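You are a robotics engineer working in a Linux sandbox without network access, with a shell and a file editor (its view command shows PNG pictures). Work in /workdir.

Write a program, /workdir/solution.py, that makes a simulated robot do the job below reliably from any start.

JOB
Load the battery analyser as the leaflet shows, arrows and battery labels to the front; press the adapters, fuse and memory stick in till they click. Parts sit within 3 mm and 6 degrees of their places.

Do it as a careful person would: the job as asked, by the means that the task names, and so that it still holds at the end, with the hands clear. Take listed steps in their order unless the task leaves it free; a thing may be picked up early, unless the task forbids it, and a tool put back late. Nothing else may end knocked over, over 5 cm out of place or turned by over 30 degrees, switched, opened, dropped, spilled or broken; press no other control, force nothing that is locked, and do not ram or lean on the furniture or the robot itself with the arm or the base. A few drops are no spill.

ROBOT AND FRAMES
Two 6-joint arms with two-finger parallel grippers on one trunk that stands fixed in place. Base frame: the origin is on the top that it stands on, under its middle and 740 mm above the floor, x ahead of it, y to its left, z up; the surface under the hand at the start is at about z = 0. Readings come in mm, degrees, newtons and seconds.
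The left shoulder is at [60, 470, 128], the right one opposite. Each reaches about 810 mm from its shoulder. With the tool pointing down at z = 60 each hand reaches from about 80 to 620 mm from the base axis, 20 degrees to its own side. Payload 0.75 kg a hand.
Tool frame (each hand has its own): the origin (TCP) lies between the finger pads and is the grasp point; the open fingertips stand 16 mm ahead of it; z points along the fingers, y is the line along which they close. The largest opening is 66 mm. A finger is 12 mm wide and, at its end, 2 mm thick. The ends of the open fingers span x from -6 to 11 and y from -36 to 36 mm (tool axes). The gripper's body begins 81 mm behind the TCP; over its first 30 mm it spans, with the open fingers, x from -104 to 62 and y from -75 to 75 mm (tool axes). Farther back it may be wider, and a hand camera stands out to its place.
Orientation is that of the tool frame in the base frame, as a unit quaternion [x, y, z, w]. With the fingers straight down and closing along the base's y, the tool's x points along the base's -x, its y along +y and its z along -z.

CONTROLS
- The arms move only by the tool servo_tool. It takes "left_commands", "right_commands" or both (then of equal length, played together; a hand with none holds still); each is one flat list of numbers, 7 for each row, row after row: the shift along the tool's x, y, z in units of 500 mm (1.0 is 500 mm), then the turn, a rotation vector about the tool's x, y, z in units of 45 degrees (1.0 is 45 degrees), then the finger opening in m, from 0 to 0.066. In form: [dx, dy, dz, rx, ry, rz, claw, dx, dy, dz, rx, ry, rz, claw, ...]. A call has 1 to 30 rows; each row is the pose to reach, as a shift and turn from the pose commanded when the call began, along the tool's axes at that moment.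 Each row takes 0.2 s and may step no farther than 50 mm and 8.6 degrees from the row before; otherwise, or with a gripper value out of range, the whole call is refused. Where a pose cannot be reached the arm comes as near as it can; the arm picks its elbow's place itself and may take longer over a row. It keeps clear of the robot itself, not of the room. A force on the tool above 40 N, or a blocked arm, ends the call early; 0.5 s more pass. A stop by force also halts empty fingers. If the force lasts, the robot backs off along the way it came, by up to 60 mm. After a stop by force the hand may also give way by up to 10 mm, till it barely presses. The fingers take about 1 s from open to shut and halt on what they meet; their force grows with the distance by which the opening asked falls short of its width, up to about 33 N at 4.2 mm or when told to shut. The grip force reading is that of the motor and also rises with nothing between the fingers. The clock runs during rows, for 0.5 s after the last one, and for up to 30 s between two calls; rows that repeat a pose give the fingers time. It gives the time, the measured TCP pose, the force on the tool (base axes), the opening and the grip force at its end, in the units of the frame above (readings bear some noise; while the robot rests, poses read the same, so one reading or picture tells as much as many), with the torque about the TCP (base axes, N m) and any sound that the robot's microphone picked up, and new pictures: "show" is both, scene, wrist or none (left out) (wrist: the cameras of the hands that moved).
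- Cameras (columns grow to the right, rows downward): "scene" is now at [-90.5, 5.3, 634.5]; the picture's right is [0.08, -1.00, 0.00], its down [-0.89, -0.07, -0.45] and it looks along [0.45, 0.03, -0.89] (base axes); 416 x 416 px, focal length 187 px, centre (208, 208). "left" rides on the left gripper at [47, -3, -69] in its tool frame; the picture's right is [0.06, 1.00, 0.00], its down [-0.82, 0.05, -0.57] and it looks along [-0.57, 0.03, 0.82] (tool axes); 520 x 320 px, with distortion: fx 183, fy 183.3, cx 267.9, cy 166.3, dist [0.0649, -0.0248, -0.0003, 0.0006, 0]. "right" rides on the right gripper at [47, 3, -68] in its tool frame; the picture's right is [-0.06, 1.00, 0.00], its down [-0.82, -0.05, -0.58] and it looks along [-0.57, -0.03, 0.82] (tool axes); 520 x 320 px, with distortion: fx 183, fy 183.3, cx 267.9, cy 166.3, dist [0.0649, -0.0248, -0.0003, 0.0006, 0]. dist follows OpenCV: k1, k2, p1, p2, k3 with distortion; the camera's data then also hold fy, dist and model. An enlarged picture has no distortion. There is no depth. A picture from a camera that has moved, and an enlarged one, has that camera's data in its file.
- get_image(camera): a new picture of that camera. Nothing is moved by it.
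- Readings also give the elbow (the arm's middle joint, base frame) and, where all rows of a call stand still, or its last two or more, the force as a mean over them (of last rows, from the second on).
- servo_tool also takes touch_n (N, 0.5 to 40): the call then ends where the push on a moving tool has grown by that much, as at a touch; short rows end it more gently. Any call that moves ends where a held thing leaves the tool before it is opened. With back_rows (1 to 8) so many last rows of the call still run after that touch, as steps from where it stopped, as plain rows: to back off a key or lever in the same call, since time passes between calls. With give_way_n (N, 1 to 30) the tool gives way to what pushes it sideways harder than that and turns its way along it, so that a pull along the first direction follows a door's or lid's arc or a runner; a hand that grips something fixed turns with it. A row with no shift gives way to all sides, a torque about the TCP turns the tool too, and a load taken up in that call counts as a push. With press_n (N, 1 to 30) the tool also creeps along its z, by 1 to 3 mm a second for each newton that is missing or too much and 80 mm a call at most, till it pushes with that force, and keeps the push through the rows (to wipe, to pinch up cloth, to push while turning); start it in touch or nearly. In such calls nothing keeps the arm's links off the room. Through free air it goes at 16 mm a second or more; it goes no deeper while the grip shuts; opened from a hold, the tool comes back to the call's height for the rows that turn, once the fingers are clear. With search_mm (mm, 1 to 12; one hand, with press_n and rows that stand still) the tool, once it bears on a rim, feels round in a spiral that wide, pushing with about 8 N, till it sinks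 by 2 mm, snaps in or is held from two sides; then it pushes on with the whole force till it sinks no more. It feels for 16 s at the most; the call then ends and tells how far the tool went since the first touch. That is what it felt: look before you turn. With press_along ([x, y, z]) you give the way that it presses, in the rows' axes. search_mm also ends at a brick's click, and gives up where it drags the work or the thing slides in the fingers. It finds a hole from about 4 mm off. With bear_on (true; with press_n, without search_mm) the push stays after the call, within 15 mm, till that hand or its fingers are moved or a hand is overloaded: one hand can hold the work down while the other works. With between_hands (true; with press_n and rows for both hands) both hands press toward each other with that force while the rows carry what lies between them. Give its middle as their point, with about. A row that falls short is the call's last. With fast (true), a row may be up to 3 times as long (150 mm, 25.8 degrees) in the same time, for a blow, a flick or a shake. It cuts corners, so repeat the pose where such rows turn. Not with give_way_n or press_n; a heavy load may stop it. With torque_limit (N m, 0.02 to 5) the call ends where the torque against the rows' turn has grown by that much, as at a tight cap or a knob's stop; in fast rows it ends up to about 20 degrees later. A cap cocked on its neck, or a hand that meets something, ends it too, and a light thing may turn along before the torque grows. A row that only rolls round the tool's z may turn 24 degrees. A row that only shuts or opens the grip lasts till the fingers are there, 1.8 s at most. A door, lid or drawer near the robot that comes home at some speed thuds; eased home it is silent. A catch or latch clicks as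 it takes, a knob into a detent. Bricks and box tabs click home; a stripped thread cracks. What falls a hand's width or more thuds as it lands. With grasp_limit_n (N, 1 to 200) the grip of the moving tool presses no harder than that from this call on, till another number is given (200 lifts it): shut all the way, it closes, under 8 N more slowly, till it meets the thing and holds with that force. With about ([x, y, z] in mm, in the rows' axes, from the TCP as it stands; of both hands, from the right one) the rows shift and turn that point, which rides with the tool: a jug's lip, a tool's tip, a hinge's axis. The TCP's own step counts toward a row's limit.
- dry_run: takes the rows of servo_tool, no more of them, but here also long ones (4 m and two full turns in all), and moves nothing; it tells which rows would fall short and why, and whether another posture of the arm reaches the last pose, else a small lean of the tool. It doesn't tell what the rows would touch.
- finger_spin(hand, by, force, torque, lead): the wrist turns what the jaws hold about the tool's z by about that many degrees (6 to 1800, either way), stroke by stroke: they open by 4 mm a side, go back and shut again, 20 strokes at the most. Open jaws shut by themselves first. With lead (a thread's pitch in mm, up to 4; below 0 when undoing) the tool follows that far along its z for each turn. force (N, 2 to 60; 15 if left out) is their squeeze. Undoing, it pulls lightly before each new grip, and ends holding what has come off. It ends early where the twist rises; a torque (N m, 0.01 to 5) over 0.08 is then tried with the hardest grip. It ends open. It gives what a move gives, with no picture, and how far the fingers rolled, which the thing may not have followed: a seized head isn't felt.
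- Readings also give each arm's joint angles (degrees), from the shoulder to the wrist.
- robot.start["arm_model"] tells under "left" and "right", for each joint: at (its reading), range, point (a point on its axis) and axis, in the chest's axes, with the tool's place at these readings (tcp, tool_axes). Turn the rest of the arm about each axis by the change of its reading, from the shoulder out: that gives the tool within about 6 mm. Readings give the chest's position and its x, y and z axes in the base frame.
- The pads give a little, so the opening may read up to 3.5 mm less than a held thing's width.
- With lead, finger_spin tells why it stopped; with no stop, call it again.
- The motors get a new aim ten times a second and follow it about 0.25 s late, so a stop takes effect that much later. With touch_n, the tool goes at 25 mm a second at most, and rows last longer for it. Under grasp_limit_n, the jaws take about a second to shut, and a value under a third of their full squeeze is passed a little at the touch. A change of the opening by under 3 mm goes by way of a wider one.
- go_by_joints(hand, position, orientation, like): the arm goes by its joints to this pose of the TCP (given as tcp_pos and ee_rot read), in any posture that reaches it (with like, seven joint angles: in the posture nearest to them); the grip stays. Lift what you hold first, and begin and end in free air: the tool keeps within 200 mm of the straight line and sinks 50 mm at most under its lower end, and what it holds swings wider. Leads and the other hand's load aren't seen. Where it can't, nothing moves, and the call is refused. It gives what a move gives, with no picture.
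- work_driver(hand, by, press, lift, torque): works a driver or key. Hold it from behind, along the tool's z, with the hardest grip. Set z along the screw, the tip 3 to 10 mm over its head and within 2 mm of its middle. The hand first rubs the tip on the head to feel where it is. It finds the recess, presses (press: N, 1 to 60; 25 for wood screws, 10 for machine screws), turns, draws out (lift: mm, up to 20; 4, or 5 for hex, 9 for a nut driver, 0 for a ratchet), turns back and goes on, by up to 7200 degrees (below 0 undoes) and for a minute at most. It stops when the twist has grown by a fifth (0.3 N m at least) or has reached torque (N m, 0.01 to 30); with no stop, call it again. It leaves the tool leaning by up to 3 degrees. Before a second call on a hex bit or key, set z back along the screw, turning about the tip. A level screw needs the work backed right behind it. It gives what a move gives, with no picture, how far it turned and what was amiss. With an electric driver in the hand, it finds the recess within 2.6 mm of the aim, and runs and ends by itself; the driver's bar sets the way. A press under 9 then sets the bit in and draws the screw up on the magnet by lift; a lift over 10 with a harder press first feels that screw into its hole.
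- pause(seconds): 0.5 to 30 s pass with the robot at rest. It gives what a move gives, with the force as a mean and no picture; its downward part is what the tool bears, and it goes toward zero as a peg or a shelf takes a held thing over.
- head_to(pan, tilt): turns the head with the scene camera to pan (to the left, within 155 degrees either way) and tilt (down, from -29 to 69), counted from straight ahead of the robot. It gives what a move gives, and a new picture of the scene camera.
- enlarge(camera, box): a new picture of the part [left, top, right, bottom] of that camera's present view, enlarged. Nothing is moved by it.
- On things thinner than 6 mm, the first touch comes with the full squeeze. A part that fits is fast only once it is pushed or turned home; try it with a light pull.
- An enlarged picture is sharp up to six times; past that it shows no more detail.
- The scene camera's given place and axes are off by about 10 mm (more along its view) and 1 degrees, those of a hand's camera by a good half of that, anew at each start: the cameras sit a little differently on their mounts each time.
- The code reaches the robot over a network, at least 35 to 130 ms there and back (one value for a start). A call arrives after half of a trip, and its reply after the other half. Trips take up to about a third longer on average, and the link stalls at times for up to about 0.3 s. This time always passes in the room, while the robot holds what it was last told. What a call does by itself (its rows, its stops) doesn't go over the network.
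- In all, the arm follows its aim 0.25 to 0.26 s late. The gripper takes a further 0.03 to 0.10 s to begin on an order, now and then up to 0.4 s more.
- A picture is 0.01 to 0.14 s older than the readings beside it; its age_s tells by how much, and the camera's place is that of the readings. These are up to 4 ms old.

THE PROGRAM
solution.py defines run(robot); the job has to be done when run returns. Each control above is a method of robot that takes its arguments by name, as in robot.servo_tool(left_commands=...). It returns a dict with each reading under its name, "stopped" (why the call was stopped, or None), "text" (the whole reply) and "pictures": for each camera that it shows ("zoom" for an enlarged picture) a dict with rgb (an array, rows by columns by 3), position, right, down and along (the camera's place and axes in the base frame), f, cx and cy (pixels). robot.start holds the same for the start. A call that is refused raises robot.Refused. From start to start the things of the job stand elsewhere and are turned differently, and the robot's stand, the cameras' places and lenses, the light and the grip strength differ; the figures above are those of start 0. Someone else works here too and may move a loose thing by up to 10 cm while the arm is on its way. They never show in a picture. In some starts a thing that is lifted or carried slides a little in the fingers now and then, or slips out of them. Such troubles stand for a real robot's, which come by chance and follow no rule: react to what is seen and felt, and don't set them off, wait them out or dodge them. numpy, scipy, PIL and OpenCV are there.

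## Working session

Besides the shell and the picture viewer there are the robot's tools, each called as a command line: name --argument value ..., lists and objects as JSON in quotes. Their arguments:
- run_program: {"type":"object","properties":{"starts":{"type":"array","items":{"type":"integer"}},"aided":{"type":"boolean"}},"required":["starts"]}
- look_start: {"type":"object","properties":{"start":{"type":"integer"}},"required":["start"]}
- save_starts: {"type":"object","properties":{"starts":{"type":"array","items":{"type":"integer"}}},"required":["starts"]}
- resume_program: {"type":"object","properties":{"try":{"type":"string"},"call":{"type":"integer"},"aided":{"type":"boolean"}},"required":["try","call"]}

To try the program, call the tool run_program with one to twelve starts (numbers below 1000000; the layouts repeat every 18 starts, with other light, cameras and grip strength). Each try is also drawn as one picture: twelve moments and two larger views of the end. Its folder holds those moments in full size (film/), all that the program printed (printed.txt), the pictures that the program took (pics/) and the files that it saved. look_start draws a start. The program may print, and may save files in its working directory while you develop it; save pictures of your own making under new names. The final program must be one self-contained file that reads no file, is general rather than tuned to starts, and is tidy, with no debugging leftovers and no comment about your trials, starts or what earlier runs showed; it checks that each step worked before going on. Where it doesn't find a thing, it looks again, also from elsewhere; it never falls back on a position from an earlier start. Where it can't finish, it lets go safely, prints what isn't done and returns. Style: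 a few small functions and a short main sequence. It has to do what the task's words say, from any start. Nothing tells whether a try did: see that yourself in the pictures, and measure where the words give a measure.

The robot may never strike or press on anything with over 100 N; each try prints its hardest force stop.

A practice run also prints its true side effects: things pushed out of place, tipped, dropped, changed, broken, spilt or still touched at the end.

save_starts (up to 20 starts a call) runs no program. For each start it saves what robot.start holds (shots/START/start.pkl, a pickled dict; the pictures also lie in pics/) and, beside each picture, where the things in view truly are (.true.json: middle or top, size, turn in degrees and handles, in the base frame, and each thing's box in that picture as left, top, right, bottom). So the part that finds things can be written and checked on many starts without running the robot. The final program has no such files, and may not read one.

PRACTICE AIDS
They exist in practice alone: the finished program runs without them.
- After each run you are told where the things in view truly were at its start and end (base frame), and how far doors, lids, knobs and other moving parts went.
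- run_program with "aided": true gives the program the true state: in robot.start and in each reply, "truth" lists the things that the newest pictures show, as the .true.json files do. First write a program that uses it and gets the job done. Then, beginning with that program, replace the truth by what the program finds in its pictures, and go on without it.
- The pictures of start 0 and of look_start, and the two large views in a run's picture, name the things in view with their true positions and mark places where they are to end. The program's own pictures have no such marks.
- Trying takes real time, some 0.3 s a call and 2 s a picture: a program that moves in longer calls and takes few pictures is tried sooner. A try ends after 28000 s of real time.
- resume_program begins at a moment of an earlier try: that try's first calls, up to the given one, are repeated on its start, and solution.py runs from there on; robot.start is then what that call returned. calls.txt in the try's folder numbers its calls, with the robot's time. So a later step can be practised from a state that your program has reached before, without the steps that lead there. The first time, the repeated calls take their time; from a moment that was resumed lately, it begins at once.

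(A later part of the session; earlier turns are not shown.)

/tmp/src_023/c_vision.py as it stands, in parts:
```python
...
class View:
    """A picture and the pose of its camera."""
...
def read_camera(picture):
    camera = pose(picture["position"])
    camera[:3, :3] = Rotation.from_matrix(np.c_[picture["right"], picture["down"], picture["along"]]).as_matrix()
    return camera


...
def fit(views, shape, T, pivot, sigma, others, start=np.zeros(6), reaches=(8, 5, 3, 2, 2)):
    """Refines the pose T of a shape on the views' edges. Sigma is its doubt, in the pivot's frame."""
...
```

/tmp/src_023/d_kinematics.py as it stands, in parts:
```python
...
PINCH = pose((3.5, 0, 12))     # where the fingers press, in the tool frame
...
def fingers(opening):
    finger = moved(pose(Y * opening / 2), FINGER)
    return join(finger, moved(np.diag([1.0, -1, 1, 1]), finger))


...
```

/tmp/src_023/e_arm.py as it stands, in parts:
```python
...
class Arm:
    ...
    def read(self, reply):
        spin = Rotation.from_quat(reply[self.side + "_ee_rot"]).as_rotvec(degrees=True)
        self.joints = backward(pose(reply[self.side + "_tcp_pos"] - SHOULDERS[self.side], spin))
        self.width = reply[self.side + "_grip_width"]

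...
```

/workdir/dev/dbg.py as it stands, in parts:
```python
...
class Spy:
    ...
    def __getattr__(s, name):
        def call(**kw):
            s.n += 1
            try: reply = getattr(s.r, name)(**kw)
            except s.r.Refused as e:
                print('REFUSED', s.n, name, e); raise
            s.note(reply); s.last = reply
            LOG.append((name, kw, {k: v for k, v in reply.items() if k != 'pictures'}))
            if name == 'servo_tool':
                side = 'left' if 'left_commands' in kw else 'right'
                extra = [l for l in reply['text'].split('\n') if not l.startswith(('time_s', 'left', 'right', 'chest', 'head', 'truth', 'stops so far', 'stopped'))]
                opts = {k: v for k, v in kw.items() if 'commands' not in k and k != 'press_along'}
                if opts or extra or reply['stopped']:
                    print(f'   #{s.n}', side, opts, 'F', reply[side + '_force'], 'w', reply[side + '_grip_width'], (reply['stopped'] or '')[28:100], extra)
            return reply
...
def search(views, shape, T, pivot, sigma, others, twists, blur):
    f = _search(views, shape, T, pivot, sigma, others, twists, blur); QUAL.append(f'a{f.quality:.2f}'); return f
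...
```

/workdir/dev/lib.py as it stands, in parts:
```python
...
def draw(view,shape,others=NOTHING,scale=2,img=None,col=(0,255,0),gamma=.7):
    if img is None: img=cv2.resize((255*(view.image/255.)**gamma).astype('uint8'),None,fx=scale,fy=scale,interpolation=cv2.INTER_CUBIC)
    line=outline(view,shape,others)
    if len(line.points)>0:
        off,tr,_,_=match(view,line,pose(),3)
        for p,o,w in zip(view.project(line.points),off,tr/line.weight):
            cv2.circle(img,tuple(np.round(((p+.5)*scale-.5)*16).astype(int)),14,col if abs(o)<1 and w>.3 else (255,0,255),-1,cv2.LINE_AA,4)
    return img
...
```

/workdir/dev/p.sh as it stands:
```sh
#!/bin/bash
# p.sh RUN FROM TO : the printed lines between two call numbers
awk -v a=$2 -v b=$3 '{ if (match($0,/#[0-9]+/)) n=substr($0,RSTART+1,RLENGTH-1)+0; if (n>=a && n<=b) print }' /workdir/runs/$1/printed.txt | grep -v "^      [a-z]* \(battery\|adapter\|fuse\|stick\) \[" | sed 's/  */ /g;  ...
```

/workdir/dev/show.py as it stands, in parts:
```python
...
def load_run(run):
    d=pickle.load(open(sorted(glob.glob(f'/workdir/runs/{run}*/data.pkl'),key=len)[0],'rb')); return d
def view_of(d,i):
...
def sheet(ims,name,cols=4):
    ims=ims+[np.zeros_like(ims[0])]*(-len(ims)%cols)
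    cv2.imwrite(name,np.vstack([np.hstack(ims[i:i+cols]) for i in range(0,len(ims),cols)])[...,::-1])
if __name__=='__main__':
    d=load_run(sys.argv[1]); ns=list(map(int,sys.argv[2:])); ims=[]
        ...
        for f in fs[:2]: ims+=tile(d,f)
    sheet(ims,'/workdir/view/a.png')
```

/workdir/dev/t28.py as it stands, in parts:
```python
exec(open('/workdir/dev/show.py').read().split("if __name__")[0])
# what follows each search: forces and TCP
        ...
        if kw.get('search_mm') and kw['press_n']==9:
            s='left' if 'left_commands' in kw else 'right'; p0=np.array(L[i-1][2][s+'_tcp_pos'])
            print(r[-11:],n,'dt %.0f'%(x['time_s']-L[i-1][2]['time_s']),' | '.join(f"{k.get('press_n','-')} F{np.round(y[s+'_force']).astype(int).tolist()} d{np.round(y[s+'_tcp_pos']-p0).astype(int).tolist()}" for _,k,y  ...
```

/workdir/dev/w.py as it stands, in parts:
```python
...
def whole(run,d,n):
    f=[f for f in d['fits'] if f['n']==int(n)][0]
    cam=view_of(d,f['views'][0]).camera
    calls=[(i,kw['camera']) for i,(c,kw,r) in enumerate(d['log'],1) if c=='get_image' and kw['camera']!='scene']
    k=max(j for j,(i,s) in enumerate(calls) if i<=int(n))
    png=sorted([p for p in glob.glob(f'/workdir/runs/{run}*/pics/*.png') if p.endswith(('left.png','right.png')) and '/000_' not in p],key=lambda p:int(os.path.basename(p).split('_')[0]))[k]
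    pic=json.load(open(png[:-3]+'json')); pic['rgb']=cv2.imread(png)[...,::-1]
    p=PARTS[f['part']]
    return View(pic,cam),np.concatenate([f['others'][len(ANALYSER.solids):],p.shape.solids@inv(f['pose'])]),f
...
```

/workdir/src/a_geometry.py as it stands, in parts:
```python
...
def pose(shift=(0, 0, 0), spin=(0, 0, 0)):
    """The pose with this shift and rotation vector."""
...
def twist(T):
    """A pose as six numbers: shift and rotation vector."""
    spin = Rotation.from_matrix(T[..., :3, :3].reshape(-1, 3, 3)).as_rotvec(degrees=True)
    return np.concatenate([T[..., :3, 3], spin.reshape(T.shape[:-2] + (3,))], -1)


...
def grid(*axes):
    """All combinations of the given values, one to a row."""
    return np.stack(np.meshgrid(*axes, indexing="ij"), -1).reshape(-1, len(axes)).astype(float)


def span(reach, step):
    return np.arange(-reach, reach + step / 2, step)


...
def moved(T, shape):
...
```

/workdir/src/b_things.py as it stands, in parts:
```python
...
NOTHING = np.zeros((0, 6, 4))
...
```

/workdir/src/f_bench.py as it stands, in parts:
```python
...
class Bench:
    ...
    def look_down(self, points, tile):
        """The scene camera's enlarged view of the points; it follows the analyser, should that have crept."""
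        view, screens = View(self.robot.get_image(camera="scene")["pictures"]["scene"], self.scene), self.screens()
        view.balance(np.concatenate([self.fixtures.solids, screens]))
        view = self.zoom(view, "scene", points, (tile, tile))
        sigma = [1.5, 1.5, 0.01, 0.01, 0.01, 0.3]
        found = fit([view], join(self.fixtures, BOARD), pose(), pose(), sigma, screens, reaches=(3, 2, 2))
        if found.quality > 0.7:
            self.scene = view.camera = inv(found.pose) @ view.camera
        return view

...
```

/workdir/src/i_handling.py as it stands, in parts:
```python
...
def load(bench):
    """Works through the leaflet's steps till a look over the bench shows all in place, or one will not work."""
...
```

run_program --starts '[39,41,42,43,44,45,46,47,48,52,37]' --aided true

```text
start 39: the program ran to its end; ended at 560 s after 423 calls; force stops 0; side effects: none; picture: runs/025_start39/film.png
truly, at the start (base frame, mm): white battery middle [317.0, -234.0, 36.0], turned -90.0 degrees; black battery middle [242.0, -319.0, 41.0], turned -90.0 degrees; green battery middle [317.0, -319.0, 35.0], turned -90.0 degrees; orange battery middle [242.0, -234.0, 39.0], turned -90.0 degrees; blue adapter middle [329.0, 328.0, 22.0], turned -109.0 degrees; red adapter middle [130.0, 275.0, 14.0], turned 153.0 degrees; yellow adapter middle [112.0, 159.0, 14.0], turned 98.0 degrees; grey adapter middle [428.0, 336.0, 22.0], turned 161.0 degrees; memory stick middle [392.0, -234.0, 34.0], turned -90.0 degrees; blade fuse middle [141.0, -181.0, 14.0], turned -141.0 degrees; battery analyser middle [317.0, 1.0, 40.0], turned -90.0 degrees; analyser board middle [317.0, 1.0, 12.0], turned -90.0 degrees; analyser leaflet middle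 [560.0, -3.0, 133.0], turned -88.0 degrees
truly, at the end (base frame, mm): white battery middle [296.0, 113.0, 100.0], turned -90.0 degrees; black battery middle [295.0, 38.0, 105.0], turned -90.0 degrees; green battery middle [295.0, -37.0, 98.0], turned -90.0 degrees; orange battery middle [295.0, -112.0, 102.0], turned -90.0 degrees; blue adapter middle [295.0, 113.0, 74.0], turned -90.0 degrees; red adapter middle [295.0, 38.0, 74.0], turned -91.0 degrees; yellow adapter middle [295.0, -37.0, 74.0], turned -90.0 degrees; grey adapter middle [295.0, -112.0, 74.0], turned -90.0 degrees; memory stick middle [366.0, -134.0, 86.0], turned -91.0 degrees; blade fuse middle [365.0, -84.0, 74.0], turned 89.0 degrees
                                                                                                                                                                                                                                                                                                                                                                                                                                                                                                                                                                                                                                                                                                                                                                                                                                                                                                                                                                                                                                                                                                                                                                                                                                                                                                                                                                                                                                                                                                                                                                                                                                                                                                                                          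                                                                                                                                                                                                                                                                                                                                                                                                                                                                                                                                                                                                                                                                                                                                                                                                     
END calls 423 t 560 cpu 103 setbacks [] not done []

start 41: the program ran to its end; ended at 667 s after 505 calls; force stops 0; side effects: none; picture: runs/025_start41/film.png
truly, at the start (base frame, mm): white battery middle [317.0, -234.0, 36.0], turned -90.0 degrees; black battery middle [242.0, -319.0, 41.0], turned -90.0 degrees; green battery middle [317.0, -319.0, 35.0], turned -90.0 degrees; orange battery middle [242.0, -234.0, 39.0], turned -90.0 degrees; blue adapter middle [377.0, 391.0, 19.0], turned 132.0 degrees; red adapter middle [208.0, 130.0, 22.0], turned -93.0 degrees; yellow adapter middle [262.0, 325.0, 22.0], turned -139.0 degrees; grey adapter middle [289.0, 412.0, 14.0], turned 45.0 degrees; memory stick middle [392.0, -234.0, 34.0], turned -90.0 degrees; blade fuse middle [282.0, -445.0, 14.0], turned 124.0 degrees; battery analyser middle [317.0, 1.0, 40.0], turned -90.0 degrees; analyser board middle [317.0, 1.0, 12.0], turned -90.0 degrees; analyser leaflet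 middle [573.0, 25.0, 133.0], turned -91.0 degrees
truly, at the end (base frame, mm): white battery middle [296.0, 113.0, 100.0], turned -90.0 degrees; black battery middle [296.0, 39.0, 105.0], turned -90.0 degrees; green battery middle [296.0, -37.0, 98.0], turned -90.0 degrees; orange battery middle [296.0, -111.0, 102.0], turned -90.0 degrees; blue adapter middle [296.0, 113.0, 74.0], turned -90.0 degrees; red adapter middle [296.0, 38.0, 74.0], turned -90.0 degrees; yellow adapter middle [296.0, -37.0, 74.0], turned -90.0 degrees; grey adapter middle [296.0, -112.0, 74.0], turned -89.0 degrees; memory stick middle [365.0, -133.0, 86.0], turned -89.0 degrees; blade fuse middle [366.0, -84.0, 74.0], turned 89.0 degrees
                                                                                                                                                                                                                                                                                                                                                                                                                                                                                                                                                                                                                                                                                                                                                                                                                                                                                                                                                                                                                                                                                                                                                                                                                                                                                                                                                                                                                                                                                                                                                                                                                                                                                                                                   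                                                                                                                                                                                                                                                                                                                                                                                                                                                                                                                                                                                                                                                                                                                                                                                                            
END calls 505 t 667 cpu 113 setbacks [] not done []

start 42: the program ran to its end; ended at 629 s after 487 calls; force stops 0; side effects: none; picture: runs/025_start42/film.png
truly, at the start (base frame, mm): white battery middle [317.0, -184.0, 36.0], turned -90.0 degrees; black battery middle [242.0, -269.0, 41.0], turned -90.0 degrees; green battery middle [317.0, -269.0, 35.0], turned -90.0 degrees; orange battery middle [242.0, -184.0, 39.0], turned -90.0 degrees; blue adapter middle [357.0, 281.0, 22.0], turned -90.0 degrees; red adapter middle [122.0, 194.0, 14.0], turned -117.0 degrees; yellow adapter middle [436.0, 369.0, 22.0], turned 119.0 degrees; grey adapter middle [273.0, 472.0, 14.0], turned -134.0 degrees; memory stick middle [392.0, -184.0, 34.0], turned -90.0 degrees; blade fuse middle [267.0, -365.0, 14.0], turned 123.0 degrees; battery analyser middle [317.0, 51.0, 40.0], turned -90.0 degrees; analyser board middle [317.0, 51.0, 12.0], turned -90.0 degrees; analyser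 leaflet middle [568.0, 34.0, 133.0], turned -87.0 degrees
truly, at the end (base frame, mm): white battery middle [296.0, 164.0, 100.0], turned -90.0 degrees; black battery middle [296.0, 89.0, 105.0], turned -90.0 degrees; green battery middle [295.0, 14.0, 98.0], turned -90.0 degrees; orange battery middle [295.0, -61.0, 102.0], turned -90.0 degrees; blue adapter middle [295.0, 163.0, 74.0], turned -90.0 degrees; red adapter middle [295.0, 88.0, 74.0], turned -90.0 degrees; yellow adapter middle [295.0, 13.0, 74.0], turned -90.0 degrees; grey adapter middle [296.0, -62.0, 74.0], turned -90.0 degrees; memory stick middle [366.0, -84.0, 86.0], turned -90.0 degrees; blade fuse middle [366.0, -34.0, 74.0], turned -90.0 degrees; battery analyser middle [317.0, 51.0, 40.0], turned -90.0 degrees
                                                                                                                                                                                                                                                                                                                                                                                                                                                                                                                                                                                                                                                                                                                                                                                                                                                                                                                                                                                                                                                                                                                                                                                                                                                                                                                                                                                                                                                                                                                                                                                                                                                            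                                                                                                                                                                                                                                                                                                                                                                                                                                                                                                                                                                                                                                                                                                                                                                                                                                                                                   
END calls 487 t 628 cpu 106 setbacks [] not done []

start 43: the program ran to its end; ended at 485 s after 305 calls; force stops 0; side effects: none; picture: runs/025_start43/film.png
truly, at the start (base frame, mm): white battery middle [317.0, -234.0, 36.0], turned -90.0 degrees; black battery middle [242.0, -319.0, 41.0], turned -90.0 degrees; green battery middle [317.0, -319.0, 35.0], turned -90.0 degrees; orange battery middle [242.0, -234.0, 39.0], turned -90.0 degrees; blue adapter middle [178.0, 203.0, 19.0], turned 156.0 degrees; red adapter middle [425.0, 381.0, 20.0], turned -118.0 degrees; yellow adapter middle [172.0, 335.0, 19.0], turned -27.0 degrees; grey adapter middle [296.0, 283.0, 22.0], turned 76.0 degrees; memory stick middle [392.0, -234.0, 34.0], turned -90.0 degrees; blade fuse middle [487.0, -310.0, 14.0], turned -99.0 degrees; battery analyser middle [317.0, 1.0, 40.0], turned -90.0 degrees; analyser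 board middle [317.0, 1.0, 12.0], turned -90.0 degrees; analyser leaflet middle [569.0, 1.0, 133.0], turned -89.0 degrees
truly, at the end (base frame, mm): white battery middle [317.0, -234.0, 36.0], turned -90.0 degrees; black battery middle [242.0, -319.0, 41.0], turned -90.0 degrees; green battery middle [317.0, -319.0, 35.0], turned -90.0 degrees; orange battery middle [242.0, -234.0, 39.0], turned -90.0 degrees; blue adapter middle [201.0, 222.0, 22.0], turned 153.0 degrees; red adapter middle [425.0, 381.0, 20.0], turned -118.0 degrees; yellow adapter middle [172.0, 335.0, 19.0], turned -27.0 degrees; grey adapter middle [296.0, 283.0, 22.0], turned 76.0 degrees; memory stick middle [392.0, -234.0, 34.0], turned -90.0 degrees; blade fuse middle [487.0, -310.0, 14.0], turned -99.0 degrees
                                                                                                                                                                                                                                                                                                                                                                                                                                                                                                                                                                                                                                                                                                                                                                                                                                                                                                                                                                                                                                                                                                                                                                                                                                                                                                                                                                                                                                                                                                                                                                                                                                                         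                                                                                                                                                                                                                                                                                                                                                                                                                                
END calls 305 t 485 cpu 123 setbacks ['#56 the fingers did not close on it', '#94 the fingers did not close on it', '#132 the fingers did not close on it', '#157 the fingers did not close on it', '#198 the fingers did not close on it', '#245 the fingers did not close on it', '#271 the fingers did not close on it'] not done ['blue adapter', 'red adapter', 'yellow adapter', 'grey adapter', 'white battery', 'black battery', 'green battery', 'orange battery', 'blade fuse', 'memory stick']

start 44: the program ran to its end; ended at 581 s after 433 calls; force stops 0; side effects: none; picture: runs/025_start44/film.png
truly, at the start (base frame, mm): white battery middle [317.0, -184.0, 36.0], turned -90.0 degrees; black battery middle [242.0, -269.0, 41.0], turned -90.0 degrees; green battery middle [317.0, -269.0, 35.0], turned -90.0 degrees; orange battery middle [242.0, -184.0, 39.0], turned -90.0 degrees; blue adapter middle [181.0, 203.0, 19.0], turned -85.0 degrees; red adapter middle [313.0, 295.0, 22.0], turned -104.0 degrees; yellow adapter middle [170.0, 278.0, 18.0], turned 158.0 degrees; grey adapter middle [389.0, 415.0, 22.0], turned -136.0 degrees; memory stick middle [392.0, -184.0, 34.0], turned -90.0 degrees; blade fuse middle [425.0, -204.0, 22.0], turned 167.0 degrees; battery analyser middle [317.0, 51.0, 40.0], turned -90.0 degrees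; analyser board middle [317.0, 51.0, 12.0], turned -90.0 degrees; analyser leaflet middle [557.0, 51.0, 133.0], turned -90.0 degrees
truly, at the end (base frame, mm): white battery middle [296.0, 164.0, 100.0], turned -90.0 degrees; black battery middle [296.0, 89.0, 105.0], turned -90.0 degrees; green battery middle [296.0, 14.0, 99.0], turned -90.0 degrees; orange battery middle [296.0, -61.0, 102.0], turned -90.0 degrees; blue adapter middle [296.0, 164.0, 74.0], turned -90.0 degrees; red adapter middle [296.0, 89.0, 74.0], turned -90.0 degrees; yellow adapter middle [296.0, 14.0, 75.0], turned -90.0 degrees; grey adapter middle [296.0, -61.0, 74.0], turned -90.0 degrees; memory stick middle [366.0, -83.0, 86.0], turned -90.0 degrees; blade fuse middle [366.0, -34.0, 74.0], turned 89.0 degrees; battery analyser middle [318.0, 51.0, 40.0], turned -90.0 degrees
                                                                                                                                                                                                                                                                                                                                                                                                                                                                                                                                                                                                                                                                                                                                                                                                                                                                                                                                                                                                                                                                                                                                                                                                                                                                                                                                                                                                                                                                                                                                                                                  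                                                                                                                                                                                                                                                                                                                                                                                                                                                                                                                                                                                                                                                                                                                                                                                                                                                                                                                                                             
END calls 433 t 580 cpu 106 setbacks [] not done []

start 45: the program ran to its end; ended at 834 s after 612 calls; force stops 0; side effects: none; picture: runs/025_start45/film.png
truly, at the start (base frame, mm): white battery middle [317.0, -234.0, 36.0], turned -90.0 degrees; black battery middle [242.0, -319.0, 41.0], turned -90.0 degrees; green battery middle [317.0, -319.0, 35.0], turned -90.0 degrees; orange battery middle [242.0, -234.0, 39.0], turned -90.0 degrees; blue adapter middle [336.0, 339.0, 22.0], turned -11.0 degrees; red adapter middle [383.0, 427.0, 14.0], turned 146.0 degrees; yellow adapter middle [222.0, 233.0, 22.0], turned 99.0 degrees; grey adapter middle [421.0, 327.0, 22.0], turned -71.0 degrees; memory stick middle [392.0, -234.0, 34.0], turned -90.0 degrees; blade fuse middle [264.0, -386.0, 14.0], turned 130.0 degrees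; battery analyser middle [317.0, 1.0, 40.0], turned -90.0 degrees; analyser board middle [317.0, 1.0, 12.0], turned -90.0 degrees; analyser leaflet middle [571.0, 27.0, 133.0], turned -91.0 degrees
truly, at the end (base frame, mm): white battery middle [296.0, 113.0, 100.0], turned -90.0 degrees; black battery middle [296.0, 39.0, 105.0], turned -90.0 degrees; green battery middle [296.0, -36.0, 99.0], turned -90.0 degrees; orange battery middle [296.0, -111.0, 102.0], turned -90.0 degrees; blue adapter middle [295.0, 113.0, 74.0], turned -90.0 degrees; red adapter middle [296.0, 38.0, 74.0], turned -90.0 degrees; yellow adapter middle [296.0, -37.0, 74.0], turned -90.0 degrees; grey adapter middle [296.0, -112.0, 74.0], turned -90.0 degrees; memory stick middle [366.0, -134.0, 86.0], turned -89.0 degrees; blade fuse middle [366.0, -84.0, 74.0], turned 90.0 degrees
                                                                                                                                                                                                                                                                                                                                                                                                                                                                                                                                                                                                                                                                                                                                                                                                                                                                                                                                                                                                                                                                                                                                                                                                                                                                                                                                                                                                                                                                                                                                                                               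                                                                                                                                                                                                                                                                                                                                                                                                                                                                                                                                                                                                                                                                                                                                                                                                                                                                                                                                                                
END calls 612 t 832 cpu 126 setbacks [] not done []

start 46: the program ran to its end; ended at 639 s after 469 calls; force stops 0; side effects: none; picture: runs/025_start46/film.png
truly, at the start (base frame, mm): white battery middle [317.0, -234.0, 36.0], turned -90.0 degrees; black battery middle [242.0, -319.0, 41.0], turned -90.0 degrees; green battery middle [317.0, -319.0, 35.0], turned -90.0 degrees; orange battery middle [242.0, -234.0, 39.0], turned -90.0 degrees; blue adapter middle [355.0, 245.0, 22.0], turned 165.0 degrees; red adapter middle [432.0, 324.0, 22.0], turned -29.0 degrees; yellow adapter middle [345.0, 369.0, 22.0], turned -121.0 degrees; grey adapter middle [167.0, 241.0, 18.0], turned 151.0 degrees; memory stick middle [392.0, -234.0, 34.0], turned -90.0 degrees; blade fuse middle [284.0, -392.0, 14.0], turned 144.0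 degrees; battery analyser middle [317.0, 1.0, 40.0], turned -90.0 degrees; analyser board middle [317.0, 1.0, 12.0], turned -90.0 degrees; analyser leaflet middle [576.0, -22.0, 133.0], turned -92.0 degrees
truly, at the end (base frame, mm): white battery middle [295.0, 114.0, 100.0], turned -90.0 degrees; black battery middle [296.0, 38.0, 105.0], turned -90.0 degrees; green battery middle [295.0, -37.0, 98.0], turned -90.0 degrees; orange battery middle [295.0, -111.0, 102.0], turned -90.0 degrees; blue adapter middle [295.0, 113.0, 74.0], turned -90.0 degrees; red adapter middle [295.0, 38.0, 74.0], turned -90.0 degrees; yellow adapter middle [295.0, -37.0, 74.0], turned -90.0 degrees; grey adapter middle [295.0, -112.0, 74.0], turned -90.0 degrees; memory stick middle [366.0, -134.0, 86.0], turned -90.0 degrees; blade fuse middle [365.0, -84.0, 74.0], turned 90.0 degrees
                                                                                                                                                                                                                                                                                                                                                                                                                                                                                                                                                                                                                                                                                                                                                                                                                                                                                                                                                                                                                                                                                                                                                                                                                                                                                                                                                                                                                                                                                                                                                                      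                                                                                                                                                                                                                                                                                                                                                                                                                                                                                                                                                                                                                                                                                                                                                                                                                                                                                                                                                                         
END calls 469 t 638 cpu 103 setbacks [] not done []

start 47: the program ran to its end; ended at 671 s after 489 calls; force stops 0; side effects: none; picture: runs/025_start47/film.png
truly, at the start (base frame, mm): white battery middle [267.0, -184.0, 36.0], turned -90.0 degrees; black battery middle [192.0, -269.0, 41.0], turned -90.0 degrees; green battery middle [267.0, -269.0, 35.0], turned -90.0 degrees; orange battery middle [192.0, -184.0, 39.0], turned -90.0 degrees; blue adapter middle [142.0, 208.0, 21.0], turned -36.0 degrees; red adapter middle [379.0, 413.0, 22.0], turned 7.0 degrees; yellow adapter middle [392.0, 337.0, 21.0], turned -140.0 degrees; grey adapter middle [210.0, 379.0, 22.0], turned 151.0 degrees; memory stick middle [342.0, -184.0, 34.0], turned -90.0 degrees; blade fuse middle [312.0, -377.0, 14.0], turned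 -59.0 degrees; battery analyser middle [267.0, 51.0, 40.0], turned -90.0 degrees; analyser leaflet middle [507.0, 35.0, 133.0], turned -91.0 degrees; analyser board middle [267.0, 51.0, 12.0], turned -90.0 degrees
truly, at the end (base frame, mm): white battery middle [245.0, 164.0, 100.0], turned -90.0 degrees; black battery middle [246.0, 89.0, 105.0], turned -90.0 degrees; green battery middle [246.0, 14.0, 99.0], turned -90.0 degrees; orange battery middle [245.0, -61.0, 102.0], turned -90.0 degrees; blue adapter middle [245.0, 164.0, 74.0], turned -90.0 degrees; red adapter middle [245.0, 89.0, 74.0], turned -90.0 degrees; yellow adapter middle [245.0, 14.0, 74.0], turned -90.0 degrees; grey adapter middle [245.0, -61.0, 74.0], turned -90.0 degrees; memory stick middle [315.0, -82.0, 86.0], turned -90.0 degrees; battery analyser middle [267.0, 51.0, 40.0], turned -90.0 degrees
                                                                                                                                                                                                                                                                                                                                                                                                                                                                                                                                                                                                                                                                                                                                                                                                                                                                                                                                                                                                                                                                                                                                                                                                                                                                                                                                                                                                                                                                                                                                                              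                                                                                                                                                                                                                                                                                                                                                                                                                                                                                                                                                                                                                                                                                                                                                                                                                                                                                                                                                                                 
END calls 489 t 670 cpu 121 setbacks [] not done []

start 48: the program ran to its end; ended at 581 s after 451 calls; force stops 0; side effects: none; picture: runs/025_start48/film.png
truly, at the start (base frame, mm): white battery middle [317.0, -234.0, 36.0], turned -90.0 degrees; black battery middle [242.0, -319.0, 41.0], turned -90.0 degrees; green battery middle [317.0, -319.0, 35.0], turned -90.0 degrees; orange battery middle [242.0, -234.0, 39.0], turned -90.0 degrees; blue adapter middle [426.0, 366.0, 22.0], turned -17.0 degrees; red adapter middle [227.0, 334.0, 22.0], turned 141.0 degrees; yellow adapter middle [109.0, 197.0, 14.0], turned 43.0 degrees; grey adapter middle [372.0, 248.0, 22.0], turned 72.0 degrees; memory stick middle [392.0, -234.0, 34.0], turned -90.0 degrees; blade fuse middle [143.0, -63.0, 14.0],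 turned -150.0 degrees; battery analyser middle [317.0, 1.0, 40.0], turned -90.0 degrees; analyser board middle [317.0, 1.0, 12.0], turned -90.0 degrees; analyser leaflet middle [578.0, -1.0, 133.0], turned -91.0 degrees
truly, at the end (base frame, mm): white battery middle [296.0, 113.0, 100.0], turned -90.0 degrees; black battery middle [296.0, 38.0, 105.0], turned -90.0 degrees; green battery middle [296.0, -37.0, 98.0], turned -90.0 degrees; orange battery middle [296.0, -112.0, 102.0], turned -90.0 degrees; blue adapter middle [296.0, 113.0, 74.0], turned -90.0 degrees; red adapter middle [296.0, 38.0, 74.0], turned -90.0 degrees; yellow adapter middle [296.0, -37.0, 74.0], turned -90.0 degrees; grey adapter middle [296.0, -112.0, 74.0], turned -89.0 degrees; memory stick middle [366.0, -134.0, 86.0], turned -90.0 degrees; blade fuse middle [366.0, -84.0, 74.0], turned 90.0 degrees
                                                                                                                                                                                                                                                                                                                                                                                                                                                                                                                                                                                                                                                                                                                                                                                                                                                                                                                                                                                                                                                                                                                                                                                                                                                                                                                                                                                                                                                                                                                                                         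                                                                                                                                                                                                                                                                                                                                                                                                                                                                                                                                                                                                                                                                                                                                                                                                                                                                                                                                                                                      
END calls 451 t 581 cpu 105 setbacks [] not done []

start 52: the program ran to its end; ended at 671 s after 598 calls; force stops 0; side effects: none; picture: runs/025_start52/film.png
truly, at the start (base frame, mm): white battery middle [217.0, -234.0, 36.0], turned -90.0 degrees; black battery middle [142.0, -319.0, 41.0], turned -90.0 degrees; green battery middle [217.0, -319.0, 35.0], turned -90.0 degrees; orange battery middle [142.0, -234.0, 39.0], turned -90.0 degrees; blue adapter middle [102.0, 211.0, 22.0], turned -171.0 degrees; red adapter middle [227.0, 416.0, 14.0], turned -119.0 degrees; yellow adapter middle [219.0, 258.0, 22.0], turned -99.0 degrees; grey adapter middle [350.0, 303.0, 20.0], turned 29.0 degrees; memory stick middle [292.0, -234.0, 34.0], turned -90.0 degrees; blade fuse middle [-30.0, -181.0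, 14.0], turned -84.0 degrees; analyser leaflet middle [465.0, 5.0, 133.0], turned -90.0 degrees; battery analyser middle [217.0, 1.0, 40.0], turned -90.0 degrees; analyser board middle [217.0, 1.0, 12.0], turned -90.0 degrees
truly, at the end (base frame, mm): white battery middle [195.0, 114.0, 100.0], turned -90.0 degrees; black battery middle [195.0, 39.0, 105.0], turned -90.0 degrees; green battery middle [195.0, -37.0, 98.0], turned -90.0 degrees; orange battery middle [195.0, -111.0, 103.0], turned -89.0 degrees; blue adapter middle [195.0, 114.0, 74.0], turned -90.0 degrees; red adapter middle [195.0, 39.0, 74.0], turned -90.0 degrees; yellow adapter middle [195.0, -36.0, 74.0], turned -90.0 degrees; grey adapter middle [195.0, -111.0, 74.0], turned -90.0 degrees; memory stick middle [265.0, -133.0, 86.0], turned -89.0 degrees; blade fuse middle [265.0, -84.0, 74.0], turned -90.0 degrees
                                                                                                                                                                                                                                                                                                                                                                                                                                                                                                                                                                                                                                                                                                                                                                                                                                                                                                                                                                                                                                                                                                                                                                                                                                                                                                                                                                                                                                                                                                                                                  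                                                                                                                                                                                                                                                                                                                                                                                                                                                                                                                                                                                                                                                                                                                                                                                                                                                                                                                                                           
END calls 598 t 670 cpu 155 setbacks ['#151 it is not where it was seen'] not done []

start 37: the program ran to its end; ended at 31 s after 20 calls; force stops 0; side effects: none; picture: runs/025_start37/film.png
truly, at the start (base frame, mm): white battery middle [267.0, -184.0, 36.0], turned -90.0 degrees; black battery middle [192.0, -269.0, 41.0], turned -90.0 degrees; green battery middle [267.0, -269.0, 35.0], turned -90.0 degrees; orange battery middle [192.0, -184.0, 39.0], turned -90.0 degrees; blue adapter middle [288.0, 361.0, 22.0], turned 33.0 degrees; red adapter middle [18.0, 270.0, 14.0], turned -68.0 degrees; yellow adapter middle [240.0, 476.0, 14.0], turned 154.0 degrees; grey adapter middle [392.0, 393.0, 21.0], turned 34.0 degrees; memory stick middle [342.0, -184.0, 34.0], turned -90.0 degrees; blade fuse middle [423.0, -340.0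, 14.0], turned -161.0 degrees; battery analyser middle [267.0, 51.0, 40.0], turned -90.0 degrees; analyser leaflet middle [522.0, 33.0, 133.0], turned -92.0 degrees; analyser board middle [267.0, 51.0, 12.0], turned -90.0 degrees
truly, at the end (base frame, mm): white battery middle [267.0, -184.0, 36.0], turned -90.0 degrees; black battery middle [192.0, -269.0, 41.0], turned -90.0 degrees; green battery middle [267.0, -269.0, 35.0], turned -90.0 degrees; orange battery middle [192.0, -184.0, 39.0], turned -90.0 degrees; blue adapter middle [288.0, 361.0, 22.0], turned 33.0 degrees; red adapter middle [18.0, 270.0, 14.0], turned -68.0 degrees; yellow adapter middle [240.0, 476.0, 14.0], turned 154.0 degrees; grey adapter middle [392.0, 393.0, 21.0], turned 34.0 degrees; memory stick middle [342.0, -184.0, 34.0], turned -90.0 degrees; blade fuse middle [423.0, -340.0, 14.0], turned -161.0 degrees
                                                                                                                                                                                                                                                                                                                                                                                                                                                                                                                                                                                                                                                                                                                                                                                                                                                                                                                                                                                                                                                                                                                                                                                                                                                                                                                                                                                                                                                                                                                                              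                                                                                                                                                                                                                                                                                                                                                                                                                                                                                                                                                                                                                                                                                                                                                                               
END calls 20 t 31 cpu 4 setbacks ['#19 the left camera does not make out the analyser'] not done ['blue adapter', 'red adapter', 'yellow adapter', 'grey adapter', 'white battery', 'black battery', 'green battery', 'orange battery', 'blade fuse', 'memory stick']
```

```bash
cd /workdir; cat runs/025_start37/printed.txt | cut -c1-220 | grep -v "^ *$" | head -20; dev/p.sh 025_start43 0 135 200; dev/p.sh 025_start47 415 490 200
```

```text
#3 mount a0.97 True
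#6 mount a0.97 True
#10 analyser a0.83 a0.66 [-288.4  -46.5    0. ]
#19 calibrate left a0.43 a0.48 a0.31 a0.26 [-228.4  423.5  128.     0.     0.     0.     0.     0.     0. ] [ 42.9  -1.8 -68.9 -28.6 -26.   83.1]
the left camera does not make out the analyser
not done: blue adapter, red adapter, yellow adapter, grey adapter, white battery, black battery, green battery, orange battery, blade fuse, memory stick
END calls 20 t 31 cpu 4 setbacks ['#19 the left camera does not make out the analyser'] not done ['blue adapter', 'red adapter', 'yellow adapter', 'grey adapter', 'white battery', 'black battery', 'green battery', 'orang
#3 mount a0.56 True
#6 mount a0.95 True
#10 analyser a0.84 a0.67 [-344. -20.5 0. ]
#20 calibrate left a0.48 a0.42 a0.82 a0.87 [-260.5 469.2 127.1 -0. 1.9 0.1 -1.2 -0.7 -0.1] [35.9 -2.9 -65.8 -28.4 -26.7 83.9]
#31 calibrate right a0.45 a0.88 a0.83 a0.87 [-265.9 -470.7 127.8 0.2 0.4 -0.4 -1.1 -1.7 -0. ] [50.8 0.5 -66.2 -26.5 -28.3 90.1]
#40 follow a0.88 [0. 0. 0. 0. 0. 0.]
#40 t=59 survey a0.88 .68/42 .80/58 .73/36 .84/49 .04/20 .76/15 b.86/87 b.89/88 .83/50 .84/50 .67/88 .92/88 b.80/65 b.79/65 .76/40 .77/40 .62/65 .79/65 b.86/80 b.90/80 .93/47 .93/47 .73/80 .90/80 b.77
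#40 t=59 PLAN blue adapter left w 40.0 z [0.12, 0.02, -0.99] -> [-22. 112.5 60. 0. 0. 0. ] z [-0.0, -0.09, -1.0] q [-55. 14. 96. -2. 65. 36.]
 #44 look_at a0.83 .14/184 b.92/184 .88/104 .88/104 .70/184 [-139.3 191. 26. 8.1 -7.1 -113.8] true [-139. 202. 19. -114.] tilt 9
#44 t=97 PLAN blue adapter left w 40.0 z [0.08, 0.01, -1.0] -> [-22. 112.5 60. 0. 0. 0. ] z [-0.0, -0.09, -1.0] q [-56. 13. 98. -2. 63. 36.]
 #47 look_at a0.93 .89/184 b.88/184 .81/104 .81/104 .66/184 [-139.4 191.8 25.2 9.7 -5.9 -113.9] true [-139. 202. 19. -114.] tilt 9
 #51 look_at a0.90 .84/188 .84/188 [-139.3 191. 25.2 9.6 -6.4 -114.1] true [-139. 202. 19. -114.] tilt 9
blue adapter: the fingers did not close on it
#69 follow a0.88 [0. 0. 0. 0. 0. 0.]
#69 t=126 survey a0.88 b.10/76 .80/65 .90/80 .76/81 .68/42 .80/58 .73/36 .84/49 .74/24 .76/15 b.86/87 b.89/87 .85/50 .86/50 .67/88 .93/88
#73 t=126 PLAN blue adapter left w 40.0 z [0.18, -0.01, -0.98] -> [-22. 112.5 60. 0. 0. 0. ] z [-0.0, -0.0, -1.0] q [-57. 16. 94. 1. 69. 34.]
 #77 look_at a0.89 .09/175 b.87/170 .89/90 .89/90 .64/170 [-140.7 203.1 24.6 8.7 -6.2 -114.7] true [-140. 213. 19. -115.] tilt 9
#77 t=146 PLAN blue adapter left w 40.0 z [0.08, 0.03, -1.0] -> [-22. 112.5 60. 0. 0. 0. ] z [0.0, -0.09, -1.0] q [-55. 12. 99. -2. 62. -143.]
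 #81 look_at a0.70 .03/170 b1.01/167 .96/87 .96/87 .73/167 [-143. 215. 22.5 9.3 -7.5 -115.1] true [-140. 213. 19. -115.] tilt 9
#83 t=156 PLAN blue adapter left w 40.0 z [0.09, 0.02, -1.0] -> [-22. 112.5 60. 0. 0. 0. ] z [0.0, -0.09, -1.0] q [-55. 12. 99. -2. 63. -144.]
 #86 look_at a0.70 .97/170 b.97/170 .93/90 .93/90 .71/170 [-142. 214.7 19.8 8.2 -7.8 -114.7] true [-140. 213. 19. -115.] tilt 9
 #90 look_at a0.82 .97/171 .97/171 [-144.2 216.2 22.5 9.4 -6.8 -115.2] true [-140. 213. 19. -115.] tilt 9
blue adapter: the fingers did not close on it
#106 follow a0.88 [0. 0. 0. 0. 0. 0.]
#106 t=179 survey a0.88 b.10/76 .81/65 .90/80 .77/81 .69/42 .79/58 .73/36 .84/49 .75/24 .77/15 b.86/86 b.89/86 .84/50 .85/50 .69/87 .93/87
#109 t=179 PLAN blue adapter left w 40.0 z [0.09, 0.04, -0.99] -> [-22. 112.5 60. 0. 0. 0. ] z [-0.0, -0.09, -1.0] q [-56. 13. 97. -2. 63. 36.]
 #113 look_at a0.89 .20/184 b.87/184 .84/104 .84/104 .64/184 [-134.1 221.9 23.6 11.4 -6.3 -117.2] true [-134. 229. 20. -118.] tilt 10
#116 t=197 PLAN blue adapter left w 40.0 z [0.03, 0.09, -1.0] -> [-22. 112.5 60. 0. 0. 0. ] z [0.0, -0.17, -0.98] q [-54. 10. 103. -6. 57. -140.]
 #120 look_at a0.77 .02/170 b.98/170 .96/90 .96/90 .71/170 [-136.9 232.5 23.1 11.6 -6.9 -117.2] true [-134. 229. 20. -118.] tilt 10
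#122 t=207 PLAN blue adapter left w 40.0 z [0.19, 0.0, -0.98] -> [-22. 112.5 60. 0. 0. 0. ] z [0.0, 0.0, -1.0] q [-57. 15. 95. 1. 69. -147.]
 #125 look_at a0.69 1.00/175 b.99/175 .93/95 .93/95 .74/175 [-136.9 231.3 20.3 9.8 -7.8 -117. ] true [-134. 229. 20. -118.] tilt 10
 #129 look_at a0.72 1.01/179 1.01/179 [-137.5 230.5 21. 9.7 -7.5 -117.1] true [-134. 229. 20. -118.] tilt 10
blue adapter: the fingers did not close on it
END calls 305 t 485 cpu 123 setbacks ['#56 the fingers did not close on it', '#94 the fingers did not close on it', '#132 the fingers did not close on it', '#157 the fingers did not close on it', '#19
 #418 look_at a0.91 .98/35 .97/35 .98/35 [44.4 -427.4 12.1 -0. 0.2 -149. ] true [45. -428. 14. 31.] tilt 0
#422 t=588 PLAN blade fuse right w 8.8 z [-0.14, 0.22, -0.96] -> [48. -85. 60. 0. 0. 180.] z [0.0, 0.26, -0.97] q [57. 23. 86. 8. 57. 144.]
 #428 in_hand a0.76 .72/50 b.69/56 .23/57 .23/57 .73/51 [48.1 -85.9 105.5 1.1 2.6 -179.6] true [48. -86. 107. 0.] tilt 0 w 7.8
 settle x7 [0. 0.5 1.2]
 #439 in_hand a0.82 .72/47 b.72/47 [48.3 -84.6 89.1 -0.3 -0.4 179.9] true [49. -85. 91. 0.] tilt 2 w 7.8
 #440 right {'press_n': 5} F [0.8, 0.2, 8.6] w 7.8 []
 part at [47.9 -84.6 77.8 -0.3 -0.6 179.9] true [49. -85. 80. -1.] tilt 2
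 #441 right {'press_n': 20} F [-3.9, -6.3, 24.0] w 7.9 ['heard: snap']
 part at [48.3 -83.1 70.2 0.5 2. -179.9] true [49. -85. 74. 0.] tilt 2
 #442 right {'press_n': 1} F [-5.1, -9.1, 1.6] w 7.8 []
 part at [48.1 -83.1 70.4 -0.2 -1.5 179.8] true [49. -85. 74. -1.] tilt 2
 #446 look_at a0.79 .93/37 [47.8 -85.1 73.9 0.7 0.1 179.9] true [49. -85. 74. -1.] tilt 2
#446 t=620 PLAN memory stick right w 9.0 z [-0.0, 0.17, -0.98] -> [48. -135. 60. 0. 0. 0.] z [-0.0, 0.17, -0.98] q [54. 17. 91. 6. 64. 143.]
 #449 look_at a0.81 .90/22 [75.1 -235.9 34. 0.5 -0. -0.4] true [75. -235. 34. 0.] tilt 0
 #453 look_at a0.78 .88/26 .90/26 [74.8 -234.4 34.9 0.1 -0.4 -0.1] true [75. -235. 34. 0.] tilt 0
#458 t=638 PLAN memory stick right w 9.0 z [0.0, 0.17, -0.99] -> [48. -135. 60. 0. 0. 0.] z [-0.0, 0.17, -0.98] q [55. 17. 91. 6. 64. 143.]
 #464 in_hand a0.76 .71/52 b.72/53 [48.7 -135.7 116.4 2.7 -0.3 0.3] true [49. -136. 118. 0.] tilt 1 w 8.0
 settle x3 [-0.5 0.1 0.4]
 #471 in_hand a0.76 .80/51 b.81/51 [47.9 -134.4 102.9 0.1 -0.2 -0.1] true [48. -134. 104. 0.] tilt 2 w 8.0
 #472 right {'press_n': 5} F [-1.1, -1.9, 8.8] w 8.0 []
 part at [48. -134.1 89.7 0.2 -0.3 0.1] true [48. -134. 91. 0.] tilt 2
 #473 right {'press_n': 20} F [0.8, -2.2, 23.5] w 8.3 ['heard: snap']
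 part at [49.3 -130.3 83.3 1.7 -0.8 -0.2] true [49. -132. 86. 0.] tilt 7
 #474 right {'press_n': 1} F [-3.4, -5.3, 2.0] w 8.0 []
 part at [48.1 -131.1 83.5 1.1 -0.4 -0. ] true [48. -133. 86. 0.] tilt 6
 #478 look_at a0.79 .65/28 b.74/28 [47.7 -134.8 86. -0. -0.3 -0.1] true [48. -133. 86. 0.] tilt 4
#489 follow a0.86 [0. 0. 0. 0. 0. 0.]
#489 t=670 survey a0.86 .67/50 .73/47 .86/57 .76/48 .69/45 .73/67 .69/40 .75/57 .82/21 .55/16
the analyser is loaded
 
END calls 489 t 670 cpu 121 setbacks [] not done []
```

```bash
cd /workdir; ls runs/025_start43/pics | head -12; grep -h "mount a" runs/02*/printed.txt runs/018*/printed.txt | awk '{print $3}' | sort | tr '\n' ' '; echo; grep -h "calibrate" runs/025*/printed.txt runs/023*/printed.txt | cut -c1-200; grep -h "analyser a" runs/025*/printed.txt
```

```text
000_left.json
000_left.png
000_right.json
000_right.png
000_scene.json
000_scene.png
002_left.json
002_left.png
003_zoom.json
003_zoom.png
006_right.json
006_right.png
a0.56 a0.91 a0.92 a0.92 a0.92 a0.93 a0.94 a0.94 a0.94 a0.94 a0.94 a0.95 a0.95 a0.95 a0.95 a0.95 a0.95 a0.95 a0.95 a0.95 a0.95 a0.95 a0.96 a0.96 a0.96 a0.96 a0.96 a0.96 a0.96 a0.96 a0.96 a0.96 a0.96 a0.96 a0.96 a0.96 a0.96 a0.96 a0.96 a0.96 a0.96 a0.97 a0.97 a0.97 a0.97 a0.97 a0.97 a0.97 a0.97 a0.97 a0.97 a0.97 a0.97 a0.97 a0.97 a0.97 a0.97 a0.97 a0.97 a0.97 a0.97 a0.97 a0.97 a0.97 
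#19 calibrate left a0.43 a0.48 a0.31 a0.26 [-228.4  423.5  128.     0.     0.     0.     0.     0.     0. ] [ 42.9  -1.8 -68.9 -28.6 -26.   83.1]
#20 calibrate left a0.80 a0.87 a0.83 a0.87 [-262.6  466.6  127.4   -0.6   -0.     0.     2.1   -1.7   -3.8] [ 46.8   1.6 -66.  -27.9 -25.9  83.4]
#31 calibrate right a0.78 a0.89 a0.85 a0.89 [-255.8 -473.4  127.5    0.     0.2   -0.     0.5   -0.1   -1.4] [ 44.4   2.7 -65.2 -27.1 -28.2  90.4]
#20 calibrate left a0.69 a0.90 a0.83 a0.88 [-249.   469.2  127.6   -0.8    0.1   -0.     2.2    1.9    4.3] [ 40.6  -0.8 -64.9 -28.1 -26.   83.9]
#31 calibrate right a0.84 a0.88 a0.83 a0.90 [-248.6 -476.   127.4    0.1   -0.1   -0.3    1.3    1.5    2.6] [ 43.1   6.6 -61.  -26.8 -29.1  90. ]
#20 calibrate left a0.81 a0.93 a0.85 a0.88 [-257.4  425.2  127.8    0.6    0.1    0.    -3.3   -0.7    0.6] [ 43.2  -0.1 -74.2 -28.6 -26.1  83.5]
#31 calibrate right a0.83 a0.91 a0.78 a0.90 [-254.7 -525.5  127.6   -0.2   -0.1   -0.3    2.1   -0.2    2.5] [ 51.2   8.5 -62.1 -26.9 -28.5  90.4]
#20 calibrate left a0.48 a0.42 a0.82 a0.87 [-260.5  469.2  127.1   -0.     1.9    0.1   -1.2   -0.7   -0.1] [ 35.9  -2.9 -65.8 -28.4 -26.7  83.9]
#31 calibrate right a0.45 a0.88 a0.83 a0.87 [-265.9 -470.7  127.8    0.2    0.4   -0.4   -1.1   -1.7   -0. ] [ 50.8   0.5 -66.2 -26.5 -28.3  90.1]
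#20 calibrate left a0.74 a0.90 a0.78 a0.86 [-260.1  422.7  127.8    0.6   -0.1   -0.    -2.8   -1.2   -0.5] [ 45.4  -2.9 -59.  -28.  -26.1  83.1]
#31 calibrate right a0.79 a0.87 a0.77 a0.86 [-250.  -524.4  127.7   -0.2   -0.1   -0.1    1.5    1.6    1.4] [ 48.8   4.4 -65.7 -26.8 -28.8  90.2]
#21 calibrate left a0.33 a0.91 a0.83 a0.88 [-258.5  470.8  127.7   -0.1    0.3   -0.    -0.2   -0.6   -6.6] [ 48.9 -10.  -78.1 -28.3 -27.   83.8]
#31 calibrate right a0.77 a0.90 a0.81 a0.88 [-254.3 -466.2  127.4    0.7    0.5    0.4   -3.7    1.3    2.9] [ 50.8   4.1 -65.  -26.6 -28.5  90.6]
#20 calibrate left a0.73 a0.92 a0.84 a0.89 [-254.8  474.4  127.7    0.3   -0.1    0.2   -2.4   -0.7   -1. ] [ 41.7  -7.  -67.2 -28.3 -26.3  83.1]
#31 calibrate right a0.74 a0.88 a0.80 a0.88 [-258.6 -473.3  127.4    0.8    0.1    0.    -1.    -1.4   -2.3] [ 51.5  10.1 -81.8 -26.8 -28.9  90.3]
#20 calibrate left a0.79 a0.90 a0.81 a0.87 [-211.2  417.1  127.5   -0.4    0.2    0.2    1.8   -1.2   -1. ] [ 48.7  -6.3 -73.2 -28.6 -26.4  83.4]
#31 calibrate right a0.74 a0.89 a0.81 a0.87 [-199.3 -524.6  127.7    0.     0.2    0.     0.9    1.4   -0.8] [ 50.9   2.5 -67.7 -26.6 -28.8  90.3]
#21 calibrate left a0.82 a0.89 a0.82 a0.87 [-254.6  472.8  127.7    0.1    0.    -0.1   -1.5    0.2    2.5] [ 38.   -6.8 -62.7 -27.9 -25.9  83.2]
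#31 calibrate right a0.26 a0.47 a0.55 a0.89 [-259.1 -485.   128.4   -1.7   -0.6   -0.3    9.3   -2.6   -0.2] [ 48.9  10.8 -72.7 -26.6 -28.7  91.1]
#21 calibrate left a0.46 a0.87 a0.76 a0.83 [-149.   470.3  127.9   -0.1   -0.     0.3   -0.5    1.7    2.9] [ 51.8  -0.3 -64.6 -28.6 -25.7  83.9]
#32 calibrate right a0.76 a0.89 a0.82 a0.89 [-160.7 -468.5  127.5    0.5    0.2    0.2   -2.3   -1.    -0. ] [ 43.7   7.3 -63.8 -26.7 -28.5  90.7]
#21 calibrate left a0.70 a0.90 a0.79 a0.83 [-256.5  475.   127.5   -0.1   -0.2    0.1   -2.3   -1.4    0.7] [ 49.6   3.7 -75.7 -28.3 -26.6  83.2]
#31 calibrate right a0.50 a0.86 a0.84 a0.88 [-254.1 -475.8  128.1   -0.4   -0.4    0.4    4.1   -1.     1.9] [ 40.9  -1.8 -61.8 -26.6 -28.9  89.6]
#20 calibrate left a0.82 a0.89 a0.83 a0.87 [-207.9  410.6  127.4   -1.3    0.2    0.2    6.1    0.1    0.6] [ 56.7   3.1 -69.5 -28.7 -26.6  83. ]
#31 calibrate right a0.79 a0.89 a0.84 a0.89 [-200.8 -520.4  127.6    0.7    0.    -0.3   -1.2    1.8    4.1] [ 56.2   3.9 -75.6 -27.4 -28.5  90.3]
#20 calibrate left a0.76 a0.89 a0.81 a0.88 [-306.5  421.   128.     0.4    0.1    0.3   -1.2   -0.4   -0.3] [ 48.2  -0.7 -65.2 -28.1 -26.1  82.8]
#31 calibrate right a0.77 a0.90 a0.82 a0.89 [-308.3 -524.6  127.6    0.4    0.    -0.2    0.5   -1.4   -0.9] [ 50.8  10.7 -78.9 -27.  -28.6  90.2]
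#20 calibrate left a0.70 a0.90 a0.77 a0.86 [-303.4  417.8  127.7   -0.5   -0.1    0.1    1.8    0.9   -0.4] [ 46.   -4.2 -62.7 -28.6 -26.4  83.1]
#31 calibrate right a0.79 a0.89 a0.83 a0.89 [-310.5 -524.3  127.6    0.3    0.1   -0.     0.4   -1.9   -1.7] [ 43.2   4.5 -66.  -26.9 -28.3  90.1]
#21 calibrate left a0.79 a0.92 a0.76 a0.83 [-148.8  472.5  127.7    0.9   -0.     0.1   -3.2    1.8    2.2] [ 49.6  -2.3 -64.1 -28.  -26.3  83.6]
#32 calibrate right a0.82 a0.90 a0.82 a0.87 [-155.  -469.5  127.5    0.5    0.3   -0.    -1.8    0.8   -0.9] [ 49.2   5.1 -69.5 -26.5 -29.1  90.2]
#20 calibrate left a0.71 a0.92 a0.81 a0.85 [-311.8  420.2  127.7   -0.2   -0.     0.1   -0.    -1.8   -1.4] [ 43.4  -2.8 -68.3 -28.  -26.3  83.6]
#31 calibrate right a0.78 a0.89 a0.80 a0.88 [-307.9 -523.2  127.7   -0.1   -0.1   -0.1    1.2   -0.7    4.9] [ 52.5   5.1 -71.5 -26.  -28.7  90. ]
#10 analyser a0.83 a0.66 [-288.4  -46.5    0. ]
#10 analyser a0.77 a0.64 [-320.8   -5.2    0. ]
#10 analyser a0.79 a0.68 [-323.1   -8.8    0. ]
#10 analyser a0.83 a0.69 [-325.1  -47.8    0. ]
#10 analyser a0.84 a0.67 [-344.   -20.5    0. ]
#10 analyser a0.77 a0.62 [-321.6  -54.2    0. ]
#10 analyser a0.82 a0.62 [-311.9    8.9    0. ]
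#10 analyser a0.86 a0.65 [-310.6  -11.6    0. ]
#10 analyser a0.82 a0.67 [-265.9  -52.4    0. ]
#10 analyser a0.82 a0.69 [-321.     7.7    0. ]
#10 analyser a0.88 a0.56 [-201.1  -10.8    0. ]
```

```bash
cd /workdir; cat > dev/t29.py <<'EOF'
exec(open('/workdir/dev/show.py').read().split("if __name__")[0])
# the mount fit on the saved pictures
def pic(png):
    p=json.load(open(png[:-3]+'json')); p['rgb']=cv2.imread(png)[...,::-1]; return p
def numbered(run): return sorted(glob.glob(run+'/pics/*.png'),key=lambda p:int(os.path.basename(p).split('_')[0]))
def mount_views(run,side):
    ps=[p for p in numbered(run) if '/000_' not in p]; i=[k for k,p in enumerate(ps) if p.endswith(side+'.png')][0]
    d=pickle.load(open(run+'/data.pkl','rb')); k=[k for k,(c,kw,r) in enumerate(d['log']) if c=='get_image' and kw['camera']==side][0]
    r=[x[2] for x in d['log'][:k+1] if side+'_tcp_pos' in x[2]][-1]
    tool=pose(r[side+'_tcp_pos'],Rotation.from_quat(r[side+'_ee_rot']).as_rotvec(degrees=True)); a,b=pic(ps[i]),pic(ps[i+1])
    mount=inv(tool)@read_camera(a); return [View(a,mount),View(b,mount)],mount,r[side+'_grip_width']
def old(views,width):
    shape, sigma = fingers(width), np.array([8, 8, 8, 0.6, 0.6, 0.6])
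    shifts = np.pad(grid(span(15, 1.5), span(15, 1.5), span(12, 3)), ((0, 0), (0, 3)))
    found = search(views[:1], shape, pose(), PINCH, sigma, NOTHING, shifts, 2.0)
    return fit(views, shape, pose(), PINCH, sigma, NOTHING, twist(inv(PINCH) @ found.pose @ PINCH))
if __name__=='__main__':
    views,mount,w=mount_views('/workdir/runs/025_start43','left'); f=old(views,w); print(twist(mount),twist(f.pose),f.quality)
    ims=[cv2.resize(draw(v,moved(f.pose,fingers(w)),scale=2),(1040,640)) for v in views]
    sheet(ims,'/workdir/view/a.png',1)
EOF
python3 dev/t29.py
```

```text
[ 45.8   -2.13 -68.41 -28.13 -26.45  83.58] [10.25  1.   -2.68  0.16  0.23 -0.34] 0.5423457938841575
```

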